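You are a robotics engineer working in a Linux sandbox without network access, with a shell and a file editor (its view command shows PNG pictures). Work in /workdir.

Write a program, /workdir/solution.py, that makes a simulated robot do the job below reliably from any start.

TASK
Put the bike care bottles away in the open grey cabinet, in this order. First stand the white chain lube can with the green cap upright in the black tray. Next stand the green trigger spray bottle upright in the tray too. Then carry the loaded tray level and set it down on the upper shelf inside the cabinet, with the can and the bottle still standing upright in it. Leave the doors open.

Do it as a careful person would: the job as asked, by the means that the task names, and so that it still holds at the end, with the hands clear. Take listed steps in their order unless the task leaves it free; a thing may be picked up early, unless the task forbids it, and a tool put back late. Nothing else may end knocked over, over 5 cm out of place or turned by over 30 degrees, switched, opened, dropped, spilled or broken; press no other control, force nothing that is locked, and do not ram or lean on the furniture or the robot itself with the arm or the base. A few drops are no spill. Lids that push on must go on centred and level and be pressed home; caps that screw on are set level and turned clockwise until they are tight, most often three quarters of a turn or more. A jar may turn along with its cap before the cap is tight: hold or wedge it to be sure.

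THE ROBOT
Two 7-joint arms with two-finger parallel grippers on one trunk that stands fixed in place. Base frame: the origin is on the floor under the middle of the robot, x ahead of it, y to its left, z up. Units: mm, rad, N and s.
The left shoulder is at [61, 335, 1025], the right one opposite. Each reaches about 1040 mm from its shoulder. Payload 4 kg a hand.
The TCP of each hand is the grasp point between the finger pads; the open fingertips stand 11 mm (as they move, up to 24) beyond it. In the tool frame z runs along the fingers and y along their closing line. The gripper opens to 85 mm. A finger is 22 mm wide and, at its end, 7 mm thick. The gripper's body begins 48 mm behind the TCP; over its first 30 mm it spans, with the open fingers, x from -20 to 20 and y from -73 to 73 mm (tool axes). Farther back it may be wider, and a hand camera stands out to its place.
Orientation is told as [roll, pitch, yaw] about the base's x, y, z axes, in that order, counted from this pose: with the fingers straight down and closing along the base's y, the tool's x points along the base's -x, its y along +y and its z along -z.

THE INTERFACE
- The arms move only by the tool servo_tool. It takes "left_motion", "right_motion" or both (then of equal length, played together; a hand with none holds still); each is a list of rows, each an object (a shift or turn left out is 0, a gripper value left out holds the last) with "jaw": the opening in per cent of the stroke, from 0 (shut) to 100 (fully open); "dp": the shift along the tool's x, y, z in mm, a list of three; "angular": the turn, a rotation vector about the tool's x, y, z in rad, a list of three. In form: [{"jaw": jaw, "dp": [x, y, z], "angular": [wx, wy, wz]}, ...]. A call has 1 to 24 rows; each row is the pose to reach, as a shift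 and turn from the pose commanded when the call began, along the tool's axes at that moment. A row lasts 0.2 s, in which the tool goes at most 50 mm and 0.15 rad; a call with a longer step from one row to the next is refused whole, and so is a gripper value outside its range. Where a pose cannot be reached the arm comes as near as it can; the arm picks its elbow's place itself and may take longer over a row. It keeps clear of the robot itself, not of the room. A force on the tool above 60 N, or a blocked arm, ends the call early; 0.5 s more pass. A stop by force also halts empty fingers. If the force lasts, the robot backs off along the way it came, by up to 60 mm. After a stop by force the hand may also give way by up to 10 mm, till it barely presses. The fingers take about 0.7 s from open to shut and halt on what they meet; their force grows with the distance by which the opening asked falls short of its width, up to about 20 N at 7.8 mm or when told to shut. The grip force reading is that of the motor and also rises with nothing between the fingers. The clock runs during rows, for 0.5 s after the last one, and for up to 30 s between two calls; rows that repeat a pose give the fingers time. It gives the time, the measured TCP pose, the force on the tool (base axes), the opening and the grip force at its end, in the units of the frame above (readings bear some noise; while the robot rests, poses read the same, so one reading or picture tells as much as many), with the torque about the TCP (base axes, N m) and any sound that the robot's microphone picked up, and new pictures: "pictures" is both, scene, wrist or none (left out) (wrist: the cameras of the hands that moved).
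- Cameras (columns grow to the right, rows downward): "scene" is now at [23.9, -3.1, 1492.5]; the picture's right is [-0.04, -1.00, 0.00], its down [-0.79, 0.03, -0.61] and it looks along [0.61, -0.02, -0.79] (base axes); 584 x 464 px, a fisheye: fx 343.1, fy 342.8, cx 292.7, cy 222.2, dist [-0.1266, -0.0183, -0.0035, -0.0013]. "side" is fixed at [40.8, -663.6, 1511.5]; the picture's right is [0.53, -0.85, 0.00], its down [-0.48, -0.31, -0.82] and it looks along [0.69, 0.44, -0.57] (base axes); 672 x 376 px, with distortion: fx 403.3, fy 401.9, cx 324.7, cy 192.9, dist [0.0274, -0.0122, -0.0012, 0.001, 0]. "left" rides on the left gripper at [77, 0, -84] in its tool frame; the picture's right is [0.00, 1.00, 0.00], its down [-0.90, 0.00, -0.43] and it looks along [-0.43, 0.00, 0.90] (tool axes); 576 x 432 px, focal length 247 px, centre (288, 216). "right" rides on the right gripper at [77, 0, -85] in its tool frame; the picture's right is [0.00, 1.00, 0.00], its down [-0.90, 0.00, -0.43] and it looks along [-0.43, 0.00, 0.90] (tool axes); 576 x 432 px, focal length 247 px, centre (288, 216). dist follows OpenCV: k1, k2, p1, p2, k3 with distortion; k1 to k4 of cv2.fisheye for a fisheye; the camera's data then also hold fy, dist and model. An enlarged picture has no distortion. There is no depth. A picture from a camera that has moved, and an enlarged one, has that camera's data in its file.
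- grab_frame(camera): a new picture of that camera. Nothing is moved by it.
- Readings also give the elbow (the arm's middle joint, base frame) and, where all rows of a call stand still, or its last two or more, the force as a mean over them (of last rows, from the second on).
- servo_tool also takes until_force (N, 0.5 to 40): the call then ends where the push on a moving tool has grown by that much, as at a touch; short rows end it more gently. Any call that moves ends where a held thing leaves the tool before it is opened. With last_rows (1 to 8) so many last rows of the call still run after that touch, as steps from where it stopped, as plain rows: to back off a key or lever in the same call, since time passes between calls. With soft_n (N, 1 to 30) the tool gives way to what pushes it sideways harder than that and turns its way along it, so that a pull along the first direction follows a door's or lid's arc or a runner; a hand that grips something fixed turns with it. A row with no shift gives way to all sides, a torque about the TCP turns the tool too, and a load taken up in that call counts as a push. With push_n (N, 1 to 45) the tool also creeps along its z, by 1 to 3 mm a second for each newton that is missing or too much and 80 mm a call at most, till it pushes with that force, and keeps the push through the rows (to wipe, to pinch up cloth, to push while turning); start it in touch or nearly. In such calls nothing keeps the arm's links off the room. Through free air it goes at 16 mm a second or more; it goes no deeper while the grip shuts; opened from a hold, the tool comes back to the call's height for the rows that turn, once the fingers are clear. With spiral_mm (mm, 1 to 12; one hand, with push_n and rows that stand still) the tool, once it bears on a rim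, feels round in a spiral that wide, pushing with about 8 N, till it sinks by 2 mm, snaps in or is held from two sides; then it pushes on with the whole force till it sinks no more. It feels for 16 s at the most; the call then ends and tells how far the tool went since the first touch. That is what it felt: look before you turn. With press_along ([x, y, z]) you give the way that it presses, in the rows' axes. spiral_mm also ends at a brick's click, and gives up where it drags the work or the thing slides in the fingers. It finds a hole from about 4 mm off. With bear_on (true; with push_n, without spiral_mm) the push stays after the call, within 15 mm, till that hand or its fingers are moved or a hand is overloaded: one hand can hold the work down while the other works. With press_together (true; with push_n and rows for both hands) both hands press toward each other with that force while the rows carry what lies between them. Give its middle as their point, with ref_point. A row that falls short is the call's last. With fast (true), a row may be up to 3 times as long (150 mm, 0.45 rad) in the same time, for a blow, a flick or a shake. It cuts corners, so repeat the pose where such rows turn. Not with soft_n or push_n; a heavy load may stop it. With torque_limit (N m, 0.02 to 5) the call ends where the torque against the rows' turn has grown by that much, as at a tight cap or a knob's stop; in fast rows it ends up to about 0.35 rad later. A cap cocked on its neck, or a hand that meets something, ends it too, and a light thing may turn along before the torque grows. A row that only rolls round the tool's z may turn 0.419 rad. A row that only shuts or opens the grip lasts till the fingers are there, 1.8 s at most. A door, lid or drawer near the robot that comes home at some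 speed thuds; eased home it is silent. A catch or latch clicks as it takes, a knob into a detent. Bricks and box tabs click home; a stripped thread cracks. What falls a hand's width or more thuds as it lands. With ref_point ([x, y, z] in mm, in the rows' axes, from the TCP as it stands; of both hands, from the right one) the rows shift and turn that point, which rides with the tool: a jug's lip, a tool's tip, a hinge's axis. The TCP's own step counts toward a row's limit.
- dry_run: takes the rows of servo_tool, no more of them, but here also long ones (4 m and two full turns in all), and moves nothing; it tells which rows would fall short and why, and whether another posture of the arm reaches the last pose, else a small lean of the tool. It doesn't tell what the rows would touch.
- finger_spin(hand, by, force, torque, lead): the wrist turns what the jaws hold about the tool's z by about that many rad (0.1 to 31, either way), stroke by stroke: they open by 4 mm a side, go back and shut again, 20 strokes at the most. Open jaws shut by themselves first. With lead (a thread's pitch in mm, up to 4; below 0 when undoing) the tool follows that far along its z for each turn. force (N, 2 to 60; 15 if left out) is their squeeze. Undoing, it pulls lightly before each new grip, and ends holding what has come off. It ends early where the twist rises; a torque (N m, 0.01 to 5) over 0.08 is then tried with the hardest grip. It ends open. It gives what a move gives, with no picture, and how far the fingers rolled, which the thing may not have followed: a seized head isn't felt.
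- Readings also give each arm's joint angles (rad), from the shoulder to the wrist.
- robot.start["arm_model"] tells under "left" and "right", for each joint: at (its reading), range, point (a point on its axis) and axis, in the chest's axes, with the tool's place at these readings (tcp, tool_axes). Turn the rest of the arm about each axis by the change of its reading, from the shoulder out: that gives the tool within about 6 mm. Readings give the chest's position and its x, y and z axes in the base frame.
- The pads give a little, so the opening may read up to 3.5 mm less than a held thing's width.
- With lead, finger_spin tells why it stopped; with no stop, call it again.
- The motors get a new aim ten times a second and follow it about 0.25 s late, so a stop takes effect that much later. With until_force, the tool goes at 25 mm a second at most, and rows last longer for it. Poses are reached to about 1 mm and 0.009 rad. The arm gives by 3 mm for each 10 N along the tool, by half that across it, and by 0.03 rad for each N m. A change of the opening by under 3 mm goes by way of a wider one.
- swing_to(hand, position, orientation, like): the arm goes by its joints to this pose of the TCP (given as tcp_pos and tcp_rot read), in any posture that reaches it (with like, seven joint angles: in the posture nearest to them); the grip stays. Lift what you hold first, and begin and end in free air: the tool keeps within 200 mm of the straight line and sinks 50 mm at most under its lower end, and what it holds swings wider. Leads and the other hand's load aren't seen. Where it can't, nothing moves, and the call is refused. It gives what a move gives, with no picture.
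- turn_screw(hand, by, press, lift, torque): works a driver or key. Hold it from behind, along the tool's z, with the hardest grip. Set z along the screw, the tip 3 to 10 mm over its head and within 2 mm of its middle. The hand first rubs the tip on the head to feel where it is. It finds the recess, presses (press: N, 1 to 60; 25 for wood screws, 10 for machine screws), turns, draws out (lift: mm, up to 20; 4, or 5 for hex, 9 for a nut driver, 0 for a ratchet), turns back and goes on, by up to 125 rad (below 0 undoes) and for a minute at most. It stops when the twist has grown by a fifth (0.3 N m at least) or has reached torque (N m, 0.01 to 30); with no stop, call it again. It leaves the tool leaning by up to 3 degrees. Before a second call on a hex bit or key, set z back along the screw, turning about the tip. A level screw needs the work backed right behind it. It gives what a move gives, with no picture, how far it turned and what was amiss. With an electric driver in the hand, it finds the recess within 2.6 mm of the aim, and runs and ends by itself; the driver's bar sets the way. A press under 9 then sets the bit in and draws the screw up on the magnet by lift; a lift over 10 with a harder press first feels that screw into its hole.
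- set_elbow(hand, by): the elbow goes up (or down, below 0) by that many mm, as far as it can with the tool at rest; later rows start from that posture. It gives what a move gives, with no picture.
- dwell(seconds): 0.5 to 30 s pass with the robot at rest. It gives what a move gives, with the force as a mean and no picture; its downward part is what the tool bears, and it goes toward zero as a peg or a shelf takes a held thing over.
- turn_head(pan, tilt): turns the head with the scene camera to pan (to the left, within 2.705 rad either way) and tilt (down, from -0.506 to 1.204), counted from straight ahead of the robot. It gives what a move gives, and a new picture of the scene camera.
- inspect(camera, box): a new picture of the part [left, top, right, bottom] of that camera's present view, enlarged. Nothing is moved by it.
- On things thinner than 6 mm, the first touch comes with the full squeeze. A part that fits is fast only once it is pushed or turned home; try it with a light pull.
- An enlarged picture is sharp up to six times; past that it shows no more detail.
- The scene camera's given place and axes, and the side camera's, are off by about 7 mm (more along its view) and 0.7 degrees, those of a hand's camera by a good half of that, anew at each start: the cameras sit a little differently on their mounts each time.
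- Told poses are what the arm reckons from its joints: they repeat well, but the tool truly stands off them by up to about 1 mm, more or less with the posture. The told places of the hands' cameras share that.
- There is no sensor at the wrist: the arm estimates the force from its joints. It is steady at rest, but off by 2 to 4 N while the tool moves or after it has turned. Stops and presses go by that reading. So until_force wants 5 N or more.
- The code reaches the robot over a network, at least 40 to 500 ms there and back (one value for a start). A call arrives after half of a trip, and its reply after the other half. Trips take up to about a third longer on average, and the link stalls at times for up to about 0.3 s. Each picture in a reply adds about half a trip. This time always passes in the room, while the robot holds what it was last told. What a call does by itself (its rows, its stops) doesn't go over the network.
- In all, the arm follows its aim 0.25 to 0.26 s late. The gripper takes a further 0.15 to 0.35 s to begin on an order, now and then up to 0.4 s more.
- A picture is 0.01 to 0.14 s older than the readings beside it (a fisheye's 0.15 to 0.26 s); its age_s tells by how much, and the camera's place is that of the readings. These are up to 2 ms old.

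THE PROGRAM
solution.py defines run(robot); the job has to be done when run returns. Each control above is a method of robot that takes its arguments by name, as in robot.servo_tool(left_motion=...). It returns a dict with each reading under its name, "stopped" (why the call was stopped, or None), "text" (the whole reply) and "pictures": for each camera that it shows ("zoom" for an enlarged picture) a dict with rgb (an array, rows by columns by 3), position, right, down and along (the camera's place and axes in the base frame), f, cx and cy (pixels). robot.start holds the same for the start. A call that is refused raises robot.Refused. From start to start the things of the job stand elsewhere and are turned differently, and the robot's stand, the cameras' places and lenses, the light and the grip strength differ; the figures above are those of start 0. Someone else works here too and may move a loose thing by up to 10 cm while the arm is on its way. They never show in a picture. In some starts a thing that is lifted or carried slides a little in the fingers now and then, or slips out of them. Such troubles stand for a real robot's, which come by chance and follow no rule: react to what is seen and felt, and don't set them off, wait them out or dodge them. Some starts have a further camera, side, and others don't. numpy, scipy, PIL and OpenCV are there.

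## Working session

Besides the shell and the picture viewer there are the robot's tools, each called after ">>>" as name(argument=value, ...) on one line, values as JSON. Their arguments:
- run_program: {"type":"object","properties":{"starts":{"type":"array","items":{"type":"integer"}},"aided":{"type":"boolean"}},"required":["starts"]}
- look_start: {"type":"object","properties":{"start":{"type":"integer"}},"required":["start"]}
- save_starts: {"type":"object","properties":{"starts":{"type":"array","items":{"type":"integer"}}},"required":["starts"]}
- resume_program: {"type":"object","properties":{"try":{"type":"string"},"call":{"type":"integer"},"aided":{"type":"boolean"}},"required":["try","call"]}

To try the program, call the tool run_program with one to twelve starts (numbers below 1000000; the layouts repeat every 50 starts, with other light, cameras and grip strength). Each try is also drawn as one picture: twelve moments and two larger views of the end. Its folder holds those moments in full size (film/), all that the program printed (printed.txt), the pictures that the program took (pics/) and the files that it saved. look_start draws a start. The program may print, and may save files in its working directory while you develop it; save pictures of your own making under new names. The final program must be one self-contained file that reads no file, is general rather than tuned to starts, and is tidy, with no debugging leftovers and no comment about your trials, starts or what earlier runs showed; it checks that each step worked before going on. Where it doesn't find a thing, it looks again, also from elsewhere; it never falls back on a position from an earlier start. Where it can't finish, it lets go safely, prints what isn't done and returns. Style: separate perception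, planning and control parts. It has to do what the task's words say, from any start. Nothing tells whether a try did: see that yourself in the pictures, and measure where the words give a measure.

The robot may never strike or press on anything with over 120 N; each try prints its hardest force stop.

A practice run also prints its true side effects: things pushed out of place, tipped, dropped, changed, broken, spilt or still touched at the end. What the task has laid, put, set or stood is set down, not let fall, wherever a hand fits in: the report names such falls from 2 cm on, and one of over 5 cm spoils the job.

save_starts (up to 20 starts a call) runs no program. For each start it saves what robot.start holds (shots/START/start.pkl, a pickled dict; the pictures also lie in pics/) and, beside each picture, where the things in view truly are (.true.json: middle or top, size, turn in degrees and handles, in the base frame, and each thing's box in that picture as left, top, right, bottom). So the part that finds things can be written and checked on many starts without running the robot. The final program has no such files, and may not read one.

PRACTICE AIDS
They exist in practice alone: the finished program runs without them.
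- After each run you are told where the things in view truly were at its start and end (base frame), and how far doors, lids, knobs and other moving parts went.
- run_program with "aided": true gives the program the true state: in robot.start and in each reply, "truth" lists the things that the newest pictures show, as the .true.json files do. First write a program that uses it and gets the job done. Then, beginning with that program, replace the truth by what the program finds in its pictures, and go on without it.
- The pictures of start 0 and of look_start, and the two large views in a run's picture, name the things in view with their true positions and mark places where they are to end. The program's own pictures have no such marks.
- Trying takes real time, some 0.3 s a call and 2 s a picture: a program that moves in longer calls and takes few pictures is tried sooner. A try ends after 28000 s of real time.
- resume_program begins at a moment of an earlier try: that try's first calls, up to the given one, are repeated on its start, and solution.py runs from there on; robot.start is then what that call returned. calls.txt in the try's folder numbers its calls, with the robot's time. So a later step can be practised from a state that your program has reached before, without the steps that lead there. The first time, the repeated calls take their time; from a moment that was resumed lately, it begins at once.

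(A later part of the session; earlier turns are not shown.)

>>> run_program(starts=[210,211,212,213,214,216,217,218,219,220,221,222])

```text
start 210: the program ran to its end; ended at 314 s after 231 calls; force stops 0; side effects: none; picture: runs/054_start210/film.png
truly, at the start (base frame, mm): chain lube can middle [738.0, 115.0, 981.0], turned -40.0 degrees; gear tray top [734.0, -179.0, 903.0], turned 1.0 degrees; bike cleaner bottle middle [674.0, -392.0, 1012.0], turned -116.0 degrees; gear tray middle [734.0, -179.0, 917.0], turned 1.0 degrees; top garage cabinet shelf top [777.0, -120.0, 482.0], turned -90.0 degrees; grease remover jug middle [790.0, 550.0, 1094.0], turned -90.0 degrees; lid middle [790.0, 550.0, 1220.0], turned -90.0 degrees; top tool cabinet drawer middle [662.0, 750.0, 872.0], slid to 0.0 (shut 0.0, open 375.0); bike cleaner bottle trigger middle [687.0, -364.0, 1080.0], turned to -0.0 degrees (shut 0.0, open 20.0); second tool cabinet drawer middle [662.0, 750.0, 779.0], slid to 0.0 (shut 0.0, open 375.0)
truly, at the end (base frame, mm): chain lube can middle [720.0, -161.0, 567.0], turned -40.0 degrees; gear tray top [671.0, -160.0, 485.0], turned 89.0 degrees; bike cleaner bottle middle [649.0, -165.0, 598.0], turned 167.0 degrees; gear tray middle [671.0, -160.0, 499.0], turned 89.0 degrees; top garage cabinet shelf top [777.0, -120.0, 482.0], turned -90.0 degrees; bike cleaner bottle trigger middle [679.0, -172.0, 666.0], turned to -0.0 degrees (shut 0.0, open 20.0); lid middle [720.0, -161.0, 639.0], turned -40.0 degrees; masking tape middle [828.0, -224.0, 494.0], turned -88.0 degrees; funnel middle [797.0, -7.0, 544.0], turned -96.0 degrees; right garage cabinet door middle [369.0, -506.0, 470.0], turned to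 105.0 degrees (shut 0.0, open 105.0); left garage cabinet door middle [369.0, 265.0, 470.0], turned to 105.0 degrees (shut 0.0, open 105.0)
truly, parts that move: top tool cabinet drawer slides from 0 (shut) to 375 (open) mm: 0 at the start, 0 to 0 on the way, 0 at the end; bike cleaner bottle trigger turns from 0 (shut) to 20 (open) degrees: -0 at the start, -0 to -0 on the way, -0 at the end; second tool cabinet drawer slides from 0 (shut) to 375 (open) mm: 0 at the start, 0 to 0 on the way, 0 at the end; left garage cabinet door turns from 0 (shut) to 105 (open) degrees: 105 at the start, 105 to 105 on the way, 105 at the end; right garage cabinet door turns from 0 (shut) to 105 (open) degrees: 105 at the start, 105 to 105 on the way, 105 at the end
The loaded tray stands on the upper shelf.

start 211: the program ran to its end; ended at 324 s after 230 calls; force stops 0; side effects: none; picture: runs/054_start211/film.png
truly, at the start (base frame, mm): chain lube can middle [866.0, 76.0, 981.0], turned 117.0 degrees; gear tray top [791.0, -203.0, 903.0], turned 173.0 degrees; bike cleaner bottle middle [627.0, -330.0, 1012.0], turned -95.0 degrees; gear tray middle [791.0, -203.0, 917.0], turned 173.0 degrees; top garage cabinet shelf top [777.0, -120.0, 482.0], turned -90.0 degrees; bike cleaner bottle trigger middle [629.0, -299.0, 1080.0], turned to -0.0 degrees (shut 0.0, open 20.0); grease remover jug middle [790.0, 550.0, 1094.0], turned -90.0 degrees; lid middle [790.0, 550.0, 1220.0], turned -90.0 degrees; top tool cabinet drawer middle [662.0, 750.0, 872.0], slid to 0.0 (shut 0.0, open 375.0); second tool cabinet drawer middle [662.0, 750.0, 779.0], slid to 0.0 (shut 0.0, open 375.0)
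truly, at the end (base frame, mm): chain lube can middle [721.0, -26.0, 567.0], turned 119.0 degrees; bike cleaner bottle middle [643.0, -26.0, 598.0], turned 179.0 degrees; gear tray middle [671.0, -26.0, 499.0], turned -91.0 degrees; top garage cabinet shelf top [777.0, -120.0, 482.0], turned -90.0 degrees; bike cleaner bottle trigger middle [674.0, -26.0, 666.0], turned to -0.0 degrees (shut 0.0, open 20.0); lid middle [721.0, -26.0, 639.0], turned 119.0 degrees; left garage cabinet door middle [369.0, 265.0, 470.0], turned to 105.0 degrees (shut 0.0, open 105.0); masking tape middle [826.0, -224.0, 494.0], turned -88.0 degrees; funnel middle [836.0, -55.0, 544.0], turned -96.0 degrees; right garage cabinet door middle [369.0, -506.0, 470.0], turned to 105.0 degrees (shut 0.0, open 105.0)
truly, parts that move: bike cleaner bottle trigger turns from 0 (shut) to 20 (open) degrees: -0 at the start, -0 to -0 on the way, -0 at the end; top tool cabinet drawer slides from 0 (shut) to 375 (open) mm: 0 at the start, 0 to 0 on the way, 0 at the end; second tool cabinet drawer slides from 0 (shut) to 375 (open) mm: 0 at the start, 0 to 0 on the way, 0 at the end; left garage cabinet door turns from 0 (shut) to 105 (open) degrees: 105 at the start, 105 to 105 on the way, 105 at the end; right garage cabinet door turns from 0 (shut) to 105 (open) degrees: 105 at the start, 105 to 105 on the way, 105 at the end
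The loaded tray stands on the upper shelf.

start 212: the program ran to its end; ended at 333 s after 259 calls; force stops 0; side effects: none; picture: runs/054_start212/film.png
truly, at the start (base frame, mm): chain lube can middle [622.0, -103.0, 981.0], turned -130.0 degrees; gear tray top [895.0, -66.0, 903.0], turned -10.0 degrees; bike cleaner bottle middle [846.0, -235.0, 1012.0], turned 6.0 degrees; gear tray middle [895.0, -66.0, 917.0], turned -10.0 degrees; top garage cabinet shelf top [777.0, -120.0, 482.0], turned -90.0 degrees; lid middle [622.0, -103.0, 1053.0], turned -130.0 degrees; bike cleaner bottle trigger middle [816.0, -238.0, 1080.0], turned to -0.0 degrees (shut 0.0, open 20.0)
truly, at the end (base frame, mm): chain lube can middle [719.0, 8.0, 567.0], turned -119.0 degrees; gear tray top [671.0, 7.0, 485.0], turned -93.0 degrees; bike cleaner bottle middle [628.0, 11.0, 598.0], turned -2.0 degrees; gear tray middle [671.0, 7.0, 499.0], turned -93.0 degrees; top garage cabinet shelf top [777.0, -120.0, 482.0], turned -90.0 degrees; bike cleaner bottle trigger middle [597.0, 11.0, 666.0], turned to -0.0 degrees (shut 0.0, open 20.0); left garage cabinet door middle [369.0, 265.0, 470.0], turned to 105.0 degrees (shut 0.0, open 105.0); lid middle [719.0, 8.0, 639.0], turned -119.0 degrees; masking tape middle [826.0, -224.0, 494.0], turned -88.0 degrees; funnel middle [901.0, -7.0, 544.0], turned -96.0 degrees
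truly, parts that move: bike cleaner bottle trigger turns from 0 (shut) to 20 (open) degrees: -0 at the start, -0 to -0 on the way, -0 at the end; top tool cabinet drawer slides from 0 (shut) to 375 (open) mm: 0 at the start, 0 to 0 on the way, 0 at the end; second tool cabinet drawer slides from 0 (shut) to 375 (open) mm: 0 at the start, 0 to 0 on the way, 0 at the end; third tool cabinet drawer slides from 0 (shut) to 375 (open) mm: 0 at the start, 0 to 0 on the way, 0 at the end; left garage cabinet door turns from 0 (shut) to 105 (open) degrees: 105 at the start, 105 to 105 on the way, 105 at the end; right garage cabinet door turns from 0 (shut) to 105 (open) degrees: 105 at the start, 105 to 105 on the way, 105 at the end
The can slid in the fingers; gripping it again.
The loaded tray stands on the upper shelf.

start 213: the program ran to its end; ended at 300 s after 252 calls; force stops 0; side effects: gear tray is still touched; picture: runs/054_start213/film.png
truly, at the start (base frame, mm): chain lube can middle [847.0, 205.0, 981.0], turned -64.0 degrees; gear tray top [700.0, -215.0, 903.0], turned 180.0 degrees; bike cleaner bottle middle [861.0, -205.0, 1012.0], turned 17.0 degrees; gear tray middle [700.0, -215.0, 917.0], turned 180.0 degrees; top garage cabinet shelf top [777.0, -120.0, 482.0], turned -90.0 degrees; grease remover jug middle [790.0, 550.0, 1094.0], turned -90.0 degrees; lid middle [790.0, 550.0, 1220.0], turned -90.0 degrees; top tool cabinet drawer middle [662.0, 750.0, 872.0], slid to 0.0 (shut 0.0, open 375.0); second tool cabinet drawer middle [662.0, 750.0, 779.0], slid to 0.0 (shut 0.0, open 375.0); microfibre cloth middle [760.0, 879.0, 963.0], its own corners [[929.0, 1044.0, 963.0], [605.0, 1046.0, 964.0], [597.0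, 723.0, 963.0], [920.0, 721.0, 965.0]], 100% lying open; bike cleaner bottle trigger middle [832.0, -214.0, 1080.0], turned to -0.0 degrees (shut 0.0, open 20.0)
truly, at the end (base frame, mm): chain lube can middle [562.0, -3.0, 617.0], turned -56.0 degrees; gear tray top [513.0, -7.0, 534.0], turned 95.0 degrees; bike cleaner bottle middle [470.0, -12.0, 647.0], turned 3.0 degrees; gear tray middle [513.0, -7.0, 548.0], turned 95.0 degrees; top garage cabinet shelf top [777.0, -120.0, 482.0], turned -90.0 degrees; lid middle [561.0, -4.0, 689.0], turned -56.0 degrees; bike cleaner bottle trigger middle [439.0, -14.0, 715.0], turned to -0.0 degrees (shut 0.0, open 20.0); left garage cabinet door middle [369.0, 265.0, 470.0], turned to 105.0 degrees (shut 0.0, open 105.0); funnel middle [836.0, 58.0, 544.0], turned -96.0 degrees; masking tape middle [826.0, -224.0, 494.0], turned -88.0 degrees; right garage cabinet door middle [369.0, -506.0, 470.0], turned to 105.0 degrees (shut 0.0, open 105.0)
truly, parts that move: top tool cabinet drawer slides from 0 (shut) to 375 (open) mm: 0 at the start, 0 to 0 on the way, 0 at the end; second tool cabinet drawer slides from 0 (shut) to 375 (open) mm: 0 at the start, 0 to 0 on the way, 0 at the end; bike cleaner bottle trigger turns from 0 (shut) to 20 (open) degrees: -0 at the start, -0 to -0 on the way, -0 at the end; left garage cabinet door turns from 0 (shut) to 105 (open) degrees: 105 at the start, 105 to 105 on the way, 105 at the end; right garage cabinet door turns from 0 (shut) to 105 (open) degrees: 105 at the start, 105 to 105 on the way, 105 at the end
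The carry is broken off: a move ended early (stopped in row 8 (right hand): the arm was blocked (forearm on the other arm); the commanded pose is now the measured one).
Setback: a move ended early (stopped in row 1 (left hand): the arm was blocked (forearm on the other arm); the commanded pose is now the measured one).
Stopping: the tray cannot be set down.
Not done: the tray is not seen on the shelf.

start 214: the program ran to its end; ended at 278 s after 237 calls; force stops 0; side effects: none; picture: runs/054_start214/film.png
truly, at the start (base frame, mm): chain lube can middle [660.0, 69.0, 981.0], turned 68.0 degrees; gear tray top [874.0, -111.0, 903.0], turned -163.0 degrees; bike cleaner bottle middle [689.0, -415.0, 1012.0], turned -26.0 degrees; gear tray middle [874.0, -111.0, 917.0], turned -163.0 degrees; top garage cabinet shelf top [777.0, -120.0, 482.0], turned -90.0 degrees; lid middle [660.0, 69.0, 1053.0], turned 68.0 degrees; bike cleaner bottle trigger middle [661.0, -401.0, 1080.0], turned to -0.0 degrees (shut 0.0, open 20.0)
truly, at the end (base frame, mm): chain lube can middle [732.0, -91.0, 567.0], turned 62.0 degrees; gear tray top [685.0, -98.0, 485.0], turned -80.0 degrees; bike cleaner bottle middle [642.0, -104.0, 598.0], turned 9.0 degrees; gear tray middle [685.0, -98.0, 499.0], turned -80.0 degrees; top garage cabinet shelf top [777.0, -120.0, 482.0], turned -90.0 degrees; bike cleaner bottle trigger middle [612.0, -109.0, 666.0], turned to -0.0 degrees (shut 0.0, open 20.0); lid middle [732.0, -91.0, 639.0], turned 62.0 degrees; masking tape middle [826.0, -224.0, 494.0], turned -88.0 degrees; left garage cabinet door middle [369.0, 265.0, 470.0], turned to 105.0 degrees (shut 0.0, open 105.0); funnel middle [913.0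, -7.0, 544.0], turned -96.0 degrees; right garage cabinet door middle [369.0, -506.0, 470.0], turned to 105.0 degrees (shut 0.0, open 105.0)
truly, parts that move: bike cleaner bottle trigger turns from 0 (shut) to 20 (open) degrees: -0 at the start, -0 to -0 on the way, -0 at the end; left garage cabinet door turns from 0 (shut) to 105 (open) degrees: 105 at the start, 105 to 105 on the way, 105 at the end; right garage cabinet door turns from 0 (shut) to 105 (open) degrees: 105 at the start, 105 to 105 on the way, 105 at the end
The loaded tray stands on the upper shelf.

start 216: the program ran to its end; ended at 378 s after 278 calls; force stops 0; side effects: none; picture: runs/054_start216/film.png
truly, at the start (base frame, mm): chain lube can middle [607.0, 141.0, 981.0], turned 137.0 degrees; gear tray top [688.0, -65.0, 903.0], turned 37.0 degrees; bike cleaner bottle middle [850.0, -446.0, 1012.0], turned -29.0 degrees; gear tray middle [688.0, -65.0, 917.0], turned 37.0 degrees; top garage cabinet shelf top [777.0, -170.0, 482.0], turned -90.0 degrees; top tool cabinet drawer middle [661.0, 700.0, 872.0], slid to 0.0 (shut 0.0, open 375.0); grease remover jug middle [790.0, 500.0, 1094.0], turned -90.0 degrees; lid middle [790.0, 500.0, 1220.0], turned -90.0 degrees; lid middle [607.0, 141.0, 1053.0], turned 137.0 degrees; microfibre cloth middle [760.0, 829.0, 963.0], its own corners [[929.0, 994.0, 963.0], [605.0, 996.0, 964.0], [597.0, 673.0, 963.0], [920.0, 671.0, 965.0]], 100% lying open; second tool cabinet drawer middle [661.0, 700.0, 779.0], slid to 0.0 (shut 0.0, open 375.0)
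truly, at the end (base frame, mm): chain lube can middle [736.0, -142.0, 567.0], turned 125.0 degrees; gear tray top [688.0, -134.0, 485.0], turned 79.0 degrees; bike cleaner bottle middle [645.0, -127.0, 598.0], turned -9.0 degrees; gear tray middle [688.0, -134.0, 499.0], turned 79.0 degrees; top garage cabinet shelf top [777.0, -170.0, 482.0], turned -90.0 degrees; bike cleaner bottle trigger middle [614.0, -123.0, 666.0], turned to -0.0 degrees (shut 0.0, open 20.0); lid middle [736.0, -142.0, 639.0], turned 125.0 degrees; masking tape middle [826.0, -274.0, 494.0], turned -88.0 degrees; funnel middle [836.0, -2.0, 544.0], turned -96.0 degrees; left garage cabinet door middle [369.0, 215.0, 470.0], turned to 105.0 degrees (shut 0.0, open 105.0); right garage cabinet door middle [369.0, -556.0, 470.0], turned to 105.0 degrees (shut 0.0, open 105.0)
truly, parts that move: top tool cabinet drawer slides from 0 (shut) to 375 (open) mm: 0 at the start, 0 to 0 on the way, 0 at the end; second tool cabinet drawer slides from 0 (shut) to 375 (open) mm: 0 at the start, 0 to 0 on the way, 0 at the end; bike cleaner bottle trigger turns from 0 (shut) to 20 (open) degrees: -0 at the start, -0 to -0 on the way, -0 at the end; left garage cabinet door turns from 0 (shut) to 105 (open) degrees: 105 at the start, 105 to 105 on the way, 105 at the end; right garage cabinet door turns from 0 (shut) to 105 (open) degrees: 105 at the start, 105 to 105 on the way, 105 at the end
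Setback: the bottle is slipping out of the fingers.
The loaded tray stands on the upper shelf.

start 217: the program ran to its end; ended at 350 s after 272 calls; force stops 0; side effects: none; picture: runs/054_start217/film.png
truly, at the start (base frame, mm): chain lube can middle [925.0, 209.0, 981.0], turned 61.0 degrees; gear tray top [740.0, -204.0, 903.0], turned -82.0 degrees; bike cleaner bottle middle [791.0, -379.0, 1012.0], turned -64.0 degrees; gear tray middle [740.0, -204.0, 917.0], turned -82.0 degrees; top garage cabinet shelf top [777.0, -120.0, 482.0], turned -90.0 degrees; grease remover jug middle [790.0, 550.0, 1094.0], turned -90.0 degrees; lid middle [790.0, 550.0, 1220.0], turned -90.0 degrees; top tool cabinet drawer middle [662.0, 750.0, 872.0], slid to 0.0 (shut 0.0, open 375.0); second tool cabinet drawer middle [662.0, 750.0, 779.0], slid to 0.0 (shut 0.0, open 375.0); microfibre cloth middle [760.0, 879.0, 963.0], its own corners [[929.0, 1044.0, 963.0], [605.0, 1046.0, 964.0], [597.0, 723.0, 963.0], [920.0, 721.0, 965.0]], 100% lying open
truly, at the end (base frame, mm): chain lube can middle [745.0, -93.0, 567.0], turned 25.0 degrees; gear tray top [696.0, -84.0, 485.0], turned -101.0 degrees; bike cleaner bottle middle [654.0, -76.0, 598.0], turned -8.0 degrees; gear tray middle [696.0, -84.0, 499.0], turned -101.0 degrees; top garage cabinet shelf top [777.0, -120.0, 482.0], turned -90.0 degrees; bike cleaner bottle trigger middle [624.0, -72.0, 666.0], turned to -0.0 degrees (shut 0.0, open 20.0); lid middle [745.0, -93.0, 639.0], turned 25.0 degrees; masking tape middle [826.0, -224.0, 494.0], turned -88.0 degrees; left garage cabinet door middle [369.0, 265.0, 470.0], turned to 105.0 degrees (shut 0.0, open 105.0); funnel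 middle [893.0, -7.0, 544.0], turned -96.0 degrees; right garage cabinet door middle [369.0, -506.0, 470.0], turned to 105.0 degrees (shut 0.0, open 105.0)
truly, parts that move: top tool cabinet drawer slides from 0 (shut) to 375 (open) mm: 0 at the start, 0 to 0 on the way, 0 at the end; second tool cabinet drawer slides from 0 (shut) to 375 (open) mm: 0 at the start, 0 to 0 on the way, 0 at the end; bike cleaner bottle trigger turns from 0 (shut) to 20 (open) degrees: -0 at the start, -0 to -0 on the way, -0 at the end; left garage cabinet door turns from 0 (shut) to 105 (open) degrees: 105 at the start, 105 to 105 on the way, 105 at the end; right garage cabinet door turns from 0 (shut) to 105 (open) degrees: 105 at the start, 105 to 105 on the way, 105 at the end
Setback: the can is slipping out of the fingers.
The can slid in the fingers; gripping it again.
The bottle slid in the fingers; gripping it again.
The loaded tray stands on the upper shelf.

start 218: the program ran to its end; ended at 329 s after 246 calls; force stops 0; side effects: none; picture: runs/054_start218/film.png
truly, at the start (base frame, mm): chain lube can middle [608.0, -84.0, 981.0], turned 171.0 degrees; gear tray top [779.0, -197.0, 903.0], turned 2.0 degrees; bike cleaner bottle middle [627.0, -364.0, 1012.0], turned 80.0 degrees; gear tray middle [779.0, -197.0, 917.0], turned 2.0 degrees; top garage cabinet shelf top [777.0, -120.0, 482.0], turned -90.0 degrees; lid middle [608.0, -84.0, 1053.0], turned 171.0 degrees; bike cleaner bottle trigger middle [622.0, -394.0, 1080.0], turned to -0.0 degrees (shut 0.0, open 20.0)
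truly, at the end (base frame, mm): chain lube can middle [721.0, 4.0, 567.0], turned 154.0 degrees; gear tray top [674.0, 6.0, 485.0], turned 88.0 degrees; bike cleaner bottle middle [648.0, 8.0, 598.0], turned -178.0 degrees; gear tray middle [674.0, 6.0, 499.0], turned 88.0 degrees; top garage cabinet shelf top [777.0, -120.0, 482.0], turned -90.0 degrees; bike cleaner bottle trigger middle [679.0, 9.0, 666.0], turned to -0.0 degrees (shut 0.0, open 20.0); lid middle [721.0, 4.0, 639.0], turned 154.0 degrees; funnel middle [836.0, -62.0, 544.0], turned -96.0 degrees; masking tape middle [826.0, -224.0, 494.0], turned -88.0 degrees; left garage cabinet door middle [369.0, 265.0, 470.0], turned to 105.0 degrees (shut 0.0, open 105.0)
truly, parts that move: bike cleaner bottle trigger turns from 0 (shut) to 20 (open) degrees: -0 at the start, -0 to -0 on the way, -0 at the end; top tool cabinet drawer slides from 0 (shut) to 375 (open) mm: 0 at the start, 0 to 0 on the way, 0 at the end; second tool cabinet drawer slides from 0 (shut) to 375 (open) mm: 0 at the start, 0 to 0 on the way, 0 at the end; third tool cabinet drawer slides from 0 (shut) to 375 (open) mm: 0 at the start, 0 to 0 on the way, 0 at the end; left garage cabinet door turns from 0 (shut) to 105 (open) degrees: 105 at the start, 105 to 105 on the way, 105 at the end; right garage cabinet door turns from 0 (shut) to 105 (open) degrees: 105 at the start, 105 to 105 on the way, 105 at the end
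The loaded tray stands on the upper shelf.

start 219: the program ran to its end; ended at 305 s after 277 calls; force stops 0; side effects: none; picture: runs/054_start219/film.png
truly, at the start (base frame, mm): chain lube can middle [826.0, 115.0, 981.0], turned -54.0 degrees; gear tray top [838.0, -78.0, 903.0], turned 164.0 degrees; bike cleaner bottle middle [703.0, -351.0, 1012.0], turned -104.0 degrees; gear tray middle [838.0, -78.0, 917.0], turned 164.0 degrees; top garage cabinet shelf top [777.0, -120.0, 482.0], turned -90.0 degrees; bike cleaner bottle trigger middle [710.0, -321.0, 1080.0], turned to -0.0 degrees (shut 0.0, open 20.0); lid middle [826.0, 115.0, 1053.0], turned -54.0 degrees
truly, at the end (base frame, mm): chain lube can middle [720.0, -115.0, 567.0], turned -53.0 degrees; gear tray top [673.0, -114.0, 485.0], turned 90.0 degrees; bike cleaner bottle middle [645.0, -116.0, 598.0], turned 179.0 degrees; gear tray middle [673.0, -114.0, 499.0], turned 90.0 degrees; top garage cabinet shelf top [777.0, -120.0, 482.0], turned -90.0 degrees; bike cleaner bottle trigger middle [676.0, -116.0, 666.0], turned to -0.0 degrees (shut 0.0, open 20.0); lid middle [720.0, -115.0, 639.0], turned -53.0 degrees; masking tape middle [826.0, -224.0, 494.0], turned -88.0 degrees; funnel middle [836.0, 70.0, 544.0], turned -96.0 degrees; left garage cabinet door middle [369.0, 265.0, 470.0], turned to 105.0 degrees (shut 0.0, open 105.0); right garage cabinet door middle [369.0, -506.0, 470.0], turned to 105.0 degrees (shut 0.0, open 105.0)
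truly, parts that move: bike cleaner bottle trigger turns from 0 (shut) to 20 (open) degrees: -0 at the start, -0 to -0 on the way, -0 at the end; left garage cabinet door turns from 0 (shut) to 105 (open) degrees: 105 at the start, 105 to 105 on the way, 105 at the end; right garage cabinet door turns from 0 (shut) to 105 (open) degrees: 105 at the start, 105 to 105 on the way, 105 at the end
Setback: the bottle is slipping out of the fingers.
The loaded tray stands on the upper shelf.

start 220: the program ran to its end; ended at 399 s after 307 calls; force stops 0; side effects: none; picture: runs/054_start220/film.png
truly, at the start (base frame, mm): chain lube can middle [656.0, 152.0, 981.0], turned 59.0 degrees; gear tray top [796.0, -192.0, 903.0], turned 173.0 degrees; bike cleaner bottle middle [812.0, -439.0, 1012.0], turned -93.0 degrees; gear tray middle [796.0, -192.0, 917.0], turned 173.0 degrees; top garage cabinet shelf top [777.0, -120.0, 482.0], turned -90.0 degrees; lid middle [790.0, 550.0, 1220.0], turned -90.0 degrees; grease remover jug middle [790.0, 550.0, 1094.0], turned -90.0 degrees; top tool cabinet drawer middle [662.0, 750.0, 872.0], slid to 0.0 (shut 0.0, open 375.0)
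truly, at the end (base frame, mm): chain lube can middle [725.0, 9.0, 567.0], turned 52.0 degrees; gear tray top [675.0, 11.0, 485.0], turned 89.0 degrees; bike cleaner bottle middle [631.0, 11.0, 598.0], turned 1.0 degrees; gear tray middle [675.0, 11.0, 499.0], turned 89.0 degrees; top garage cabinet shelf top [777.0, -120.0, 482.0], turned -90.0 degrees; bike cleaner bottle trigger middle [601.0, 11.0, 666.0], turned to -0.0 degrees (shut 0.0, open 20.0); lid middle [725.0, 9.0, 639.0], turned 52.0 degrees; left garage cabinet door middle [369.0, 265.0, 470.0], turned to 105.0 degrees (shut 0.0, open 105.0); masking tape middle [826.0, -224.0, 494.0], turned -88.0 degrees; funnel middle [836.0, 72.0, 544.0], turned -96.0 degrees; right garage cabinet door middle [369.0, -506.0, 470.0], turned to 105.0 degrees (shut 0.0, open 105.0)
truly, parts that move: top tool cabinet drawer slides from 0 (shut) to 375 (open) mm: 0 at the start, 0 to 0 on the way, 0 at the end; bike cleaner bottle trigger turns from 0 (shut) to 20 (open) degrees: -0 at the start, -0 to -0 on the way, -0 at the end; left garage cabinet door turns from 0 (shut) to 105 (open) degrees: 105 at the start, 105 to 105 on the way, 105 at the end; right garage cabinet door turns from 0 (shut) to 105 (open) degrees: 105 at the start, 105 to 105 on the way, 105 at the end
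The can slid in the fingers; gripping it again.
Setback: the can is slipping out of the fingers.
The bottle slid in the fingers; gripping it again.
The loaded tray stands on the upper shelf.

start 221: the program ran to its end; ended at 268 s after 241 calls; force stops 0; side effects: none; picture: runs/054_start221/film.png
truly, at the start (base frame, mm): chain lube can middle [697.0, 198.0, 981.0], turned 31.0 degrees; gear tray top [782.0, -14.0, 903.0], turned -131.0 degrees; bike cleaner bottle middle [617.0, -406.0, 1012.0], turned -46.0 degrees; gear tray middle [782.0, -14.0, 917.0], turned -131.0 degrees; top garage cabinet shelf top [777.0, -120.0, 482.0], turned -90.0 degrees; bike cleaner bottle trigger middle [596.0, -384.0, 1080.0], turned to -0.0 degrees (shut 0.0, open 20.0)
truly, at the end (base frame, mm): chain lube can middle [734.0, 41.0, 567.0], turned 40.0 degrees; gear tray top [687.0, 34.0, 485.0], turned -81.0 degrees; bike cleaner bottle middle [643.0, 29.0, 598.0], turned 8.0 degrees; gear tray middle [687.0, 34.0, 499.0], turned -81.0 degrees; top garage cabinet shelf top [777.0, -120.0, 482.0], turned -90.0 degrees; bike cleaner bottle trigger middle [613.0, 24.0, 666.0], turned to -0.0 degrees (shut 0.0, open 20.0); lid middle [734.0, 41.0, 639.0], turned 40.0 degrees; masking tape middle [826.0, -224.0, 494.0], turned -88.0 degrees; left garage cabinet door middle [369.0, 265.0, 470.0], turned to 105.0 degrees (shut 0.0, open 105.0); funnel middle [863.0, -7.0, 544.0], turned -96.0 degrees
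truly, parts that move: bike cleaner bottle trigger turns from 0 (shut) to 20 (open) degrees: -0 at the start, -0 to -0 on the way, -0 at the end; left garage cabinet door turns from 0 (shut) to 105 (open) degrees: 105 at the start, 105 to 105 on the way, 105 at the end; right garage cabinet door turns from 0 (shut) to 105 (open) degrees: 105 at the start, 105 to 105 on the way, 105 at the end
The loaded tray stands on the upper shelf.

start 222: the program ran to its end; ended at 226 s after 190 calls; force stops 0; side effects: none; picture: runs/054_start222/film.png
truly, at the start (base frame, mm): chain lube can middle [652.0, 70.0, 981.0], turned 180.0 degrees; gear tray top [645.0, -112.0, 903.0], turned -78.0 degrees; bike cleaner bottle middle [844.0, -325.0, 1012.0], turned -85.0 degrees; gear tray middle [645.0, -112.0, 917.0], turned -78.0 degrees; top garage cabinet shelf top [777.0, -120.0, 482.0], turned -90.0 degrees; grease remover jug middle [790.0, 550.0, 1094.0], turned -90.0 degrees; lid middle [790.0, 550.0, 1220.0], turned -90.0 degrees; top tool cabinet drawer middle [662.0, 750.0, 872.0], slid to 0.0 (shut 0.0, open 375.0); second tool cabinet drawer middle [662.0, 750.0, 779.0], slid to 0.0 (shut 0.0, open 375.0); microfibre cloth middle [760.0, 879.0, 963.0], its own corners [[929.0, 1044.0, 963.0], [605.0, 1046.0, 964.0], [597.0, 723.0, 963.0], [920.0, 721.0, 965.0]], 100% lying open
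truly, at the end (base frame, mm): chain lube can middle [727.0, -10.0, 567.0], turned 164.0 degrees; gear tray top [680.0, -10.0, 485.0], turned -91.0 degrees; bike cleaner bottle middle [652.0, -7.0, 598.0], turned 177.0 degrees; gear tray middle [680.0, -10.0, 499.0], turned -91.0 degrees; top garage cabinet shelf top [777.0, -120.0, 482.0], turned -90.0 degrees; bike cleaner bottle trigger middle [683.0, -9.0, 666.0], turned to -0.0 degrees (shut 0.0, open 20.0); lid middle [727.0, -10.0, 639.0], turned 164.0 degrees; left garage cabinet door middle [369.0, 265.0, 470.0], turned to 105.0 degrees (shut 0.0, open 105.0); masking tape middle [826.0, -224.0, 494.0], turned -88.0 degrees; funnel middle [920.0, -7.0, 544.0], turned -96.0 degrees
truly, parts that move: top tool cabinet drawer slides from 0 (shut) to 375 (open) mm: 0 at the start, 0 to 0 on the way, 0 at the end; second tool cabinet drawer slides from 0 (shut) to 375 (open) mm: 0 at the start, 0 to 0 on the way, 0 at the end; bike cleaner bottle trigger turns from 0 (shut) to 20 (open) degrees: -0 at the start, -0 to -0 on the way, -0 at the end; left garage cabinet door turns from 0 (shut) to 105 (open) degrees: 105 at the start, 105 to 105 on the way, 105 at the end; right garage cabinet door turns from 0 (shut) to 105 (open) degrees: 105 at the start, 105 to 105 on the way, 105 at the end
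The loaded tray stands on the upper shelf.
```

View /workdir/runs/054_start213/film.png

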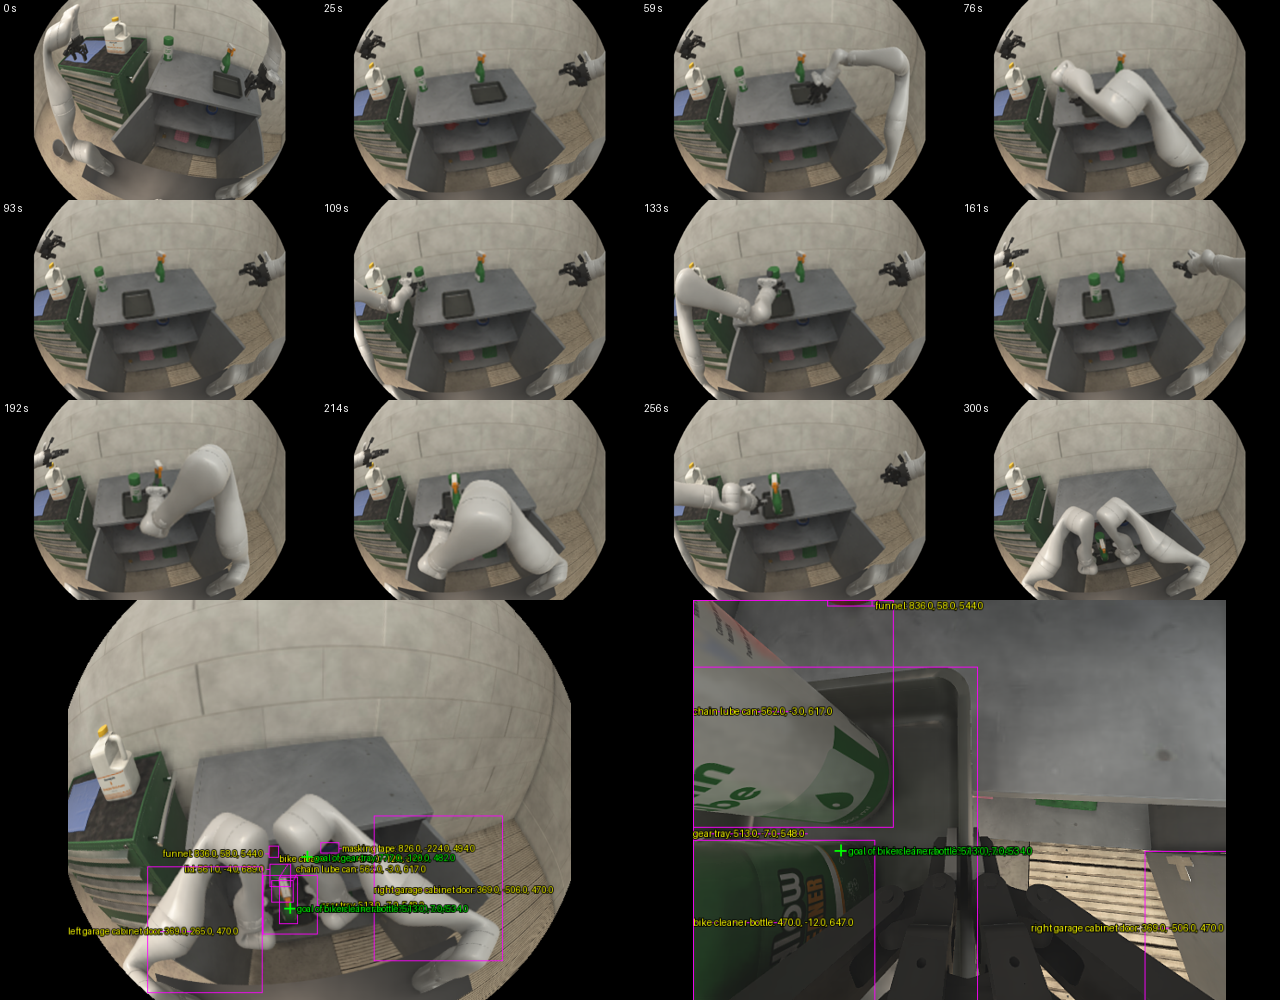

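```bash
cd /workdir
rm -rf dev/src_054; cp -r src dev/src_054; cp solution.py dev/solution_054.py; tail -62 runs/054_start213/calls.txt | grep -v -e grab_frame -e inspect | cut -c1-100; ls runs/054_start213 runs/054_start213/film; ls runs/054_start213/pics | tail -5; cat runs/054_start213/pics/$(ls runs/054_start213/pics | grep json | tail -1) | head -c 700; grep -l 'other arm' runs/*/printed.txt
```

```text
191 253.1 s swing_to
195 255.5 s servo_tool
196 258.0 s swing_to
197 260.7 s swing_to
198 262.3 s swing_to
199 264.3 s swing_to
200 267.3 s swing_to
204 270.1 s swing_to
208 272.2 s swing_to
212 275.2 s servo_tool
216 277.4 s servo_tool
220 279.4 s servo_tool
221 280.8 s servo_tool
225 285.6 s servo_tool
229 290.1 s servo_tool
233 293.2 s servo_tool
234 294.7 s servo_tool
runs/054_start213:
calls.txt
film
film.png
pics
printed.txt
solution.py

runs/054_start213/film:
00_0s.png
01_25s.png
02_59s.png
03_76s.png
04_93s.png
05_109s.png
06_133s.png
07_161s.png
08_192s.png
09_214s.png
10_256s.png
11_300s.png
279_zoom.png
280_left.json
280_left.png
281_right.json
281_right.png
{"position": [525.6, -105.8, 674.2], "right": [0.0848, -0.9854, -0.1475], "down": [-0.9799, -0.0557, -0.1913], "along": [0.1802, 0.1607, -0.9704], "f": 246.9, "cx": 288.0, "cy": 216.0, "age_s": 0.028}runs/054_start213/printed.txt
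```

```bash
cd /workdir && md5sum solution.py dev/solution_054.py && wc -l src/*
```

```text
28be5369961a10819cee0272565ba14f  solution.py
28be5369961a10819cee0272565ba14f  dev/solution_054.py
   358 src/a_head.py
   478 src/b_sight.py
   582 src/c_plan.py
   111 src/d_control.py
   381 src/e_job.py
  1910 total
```

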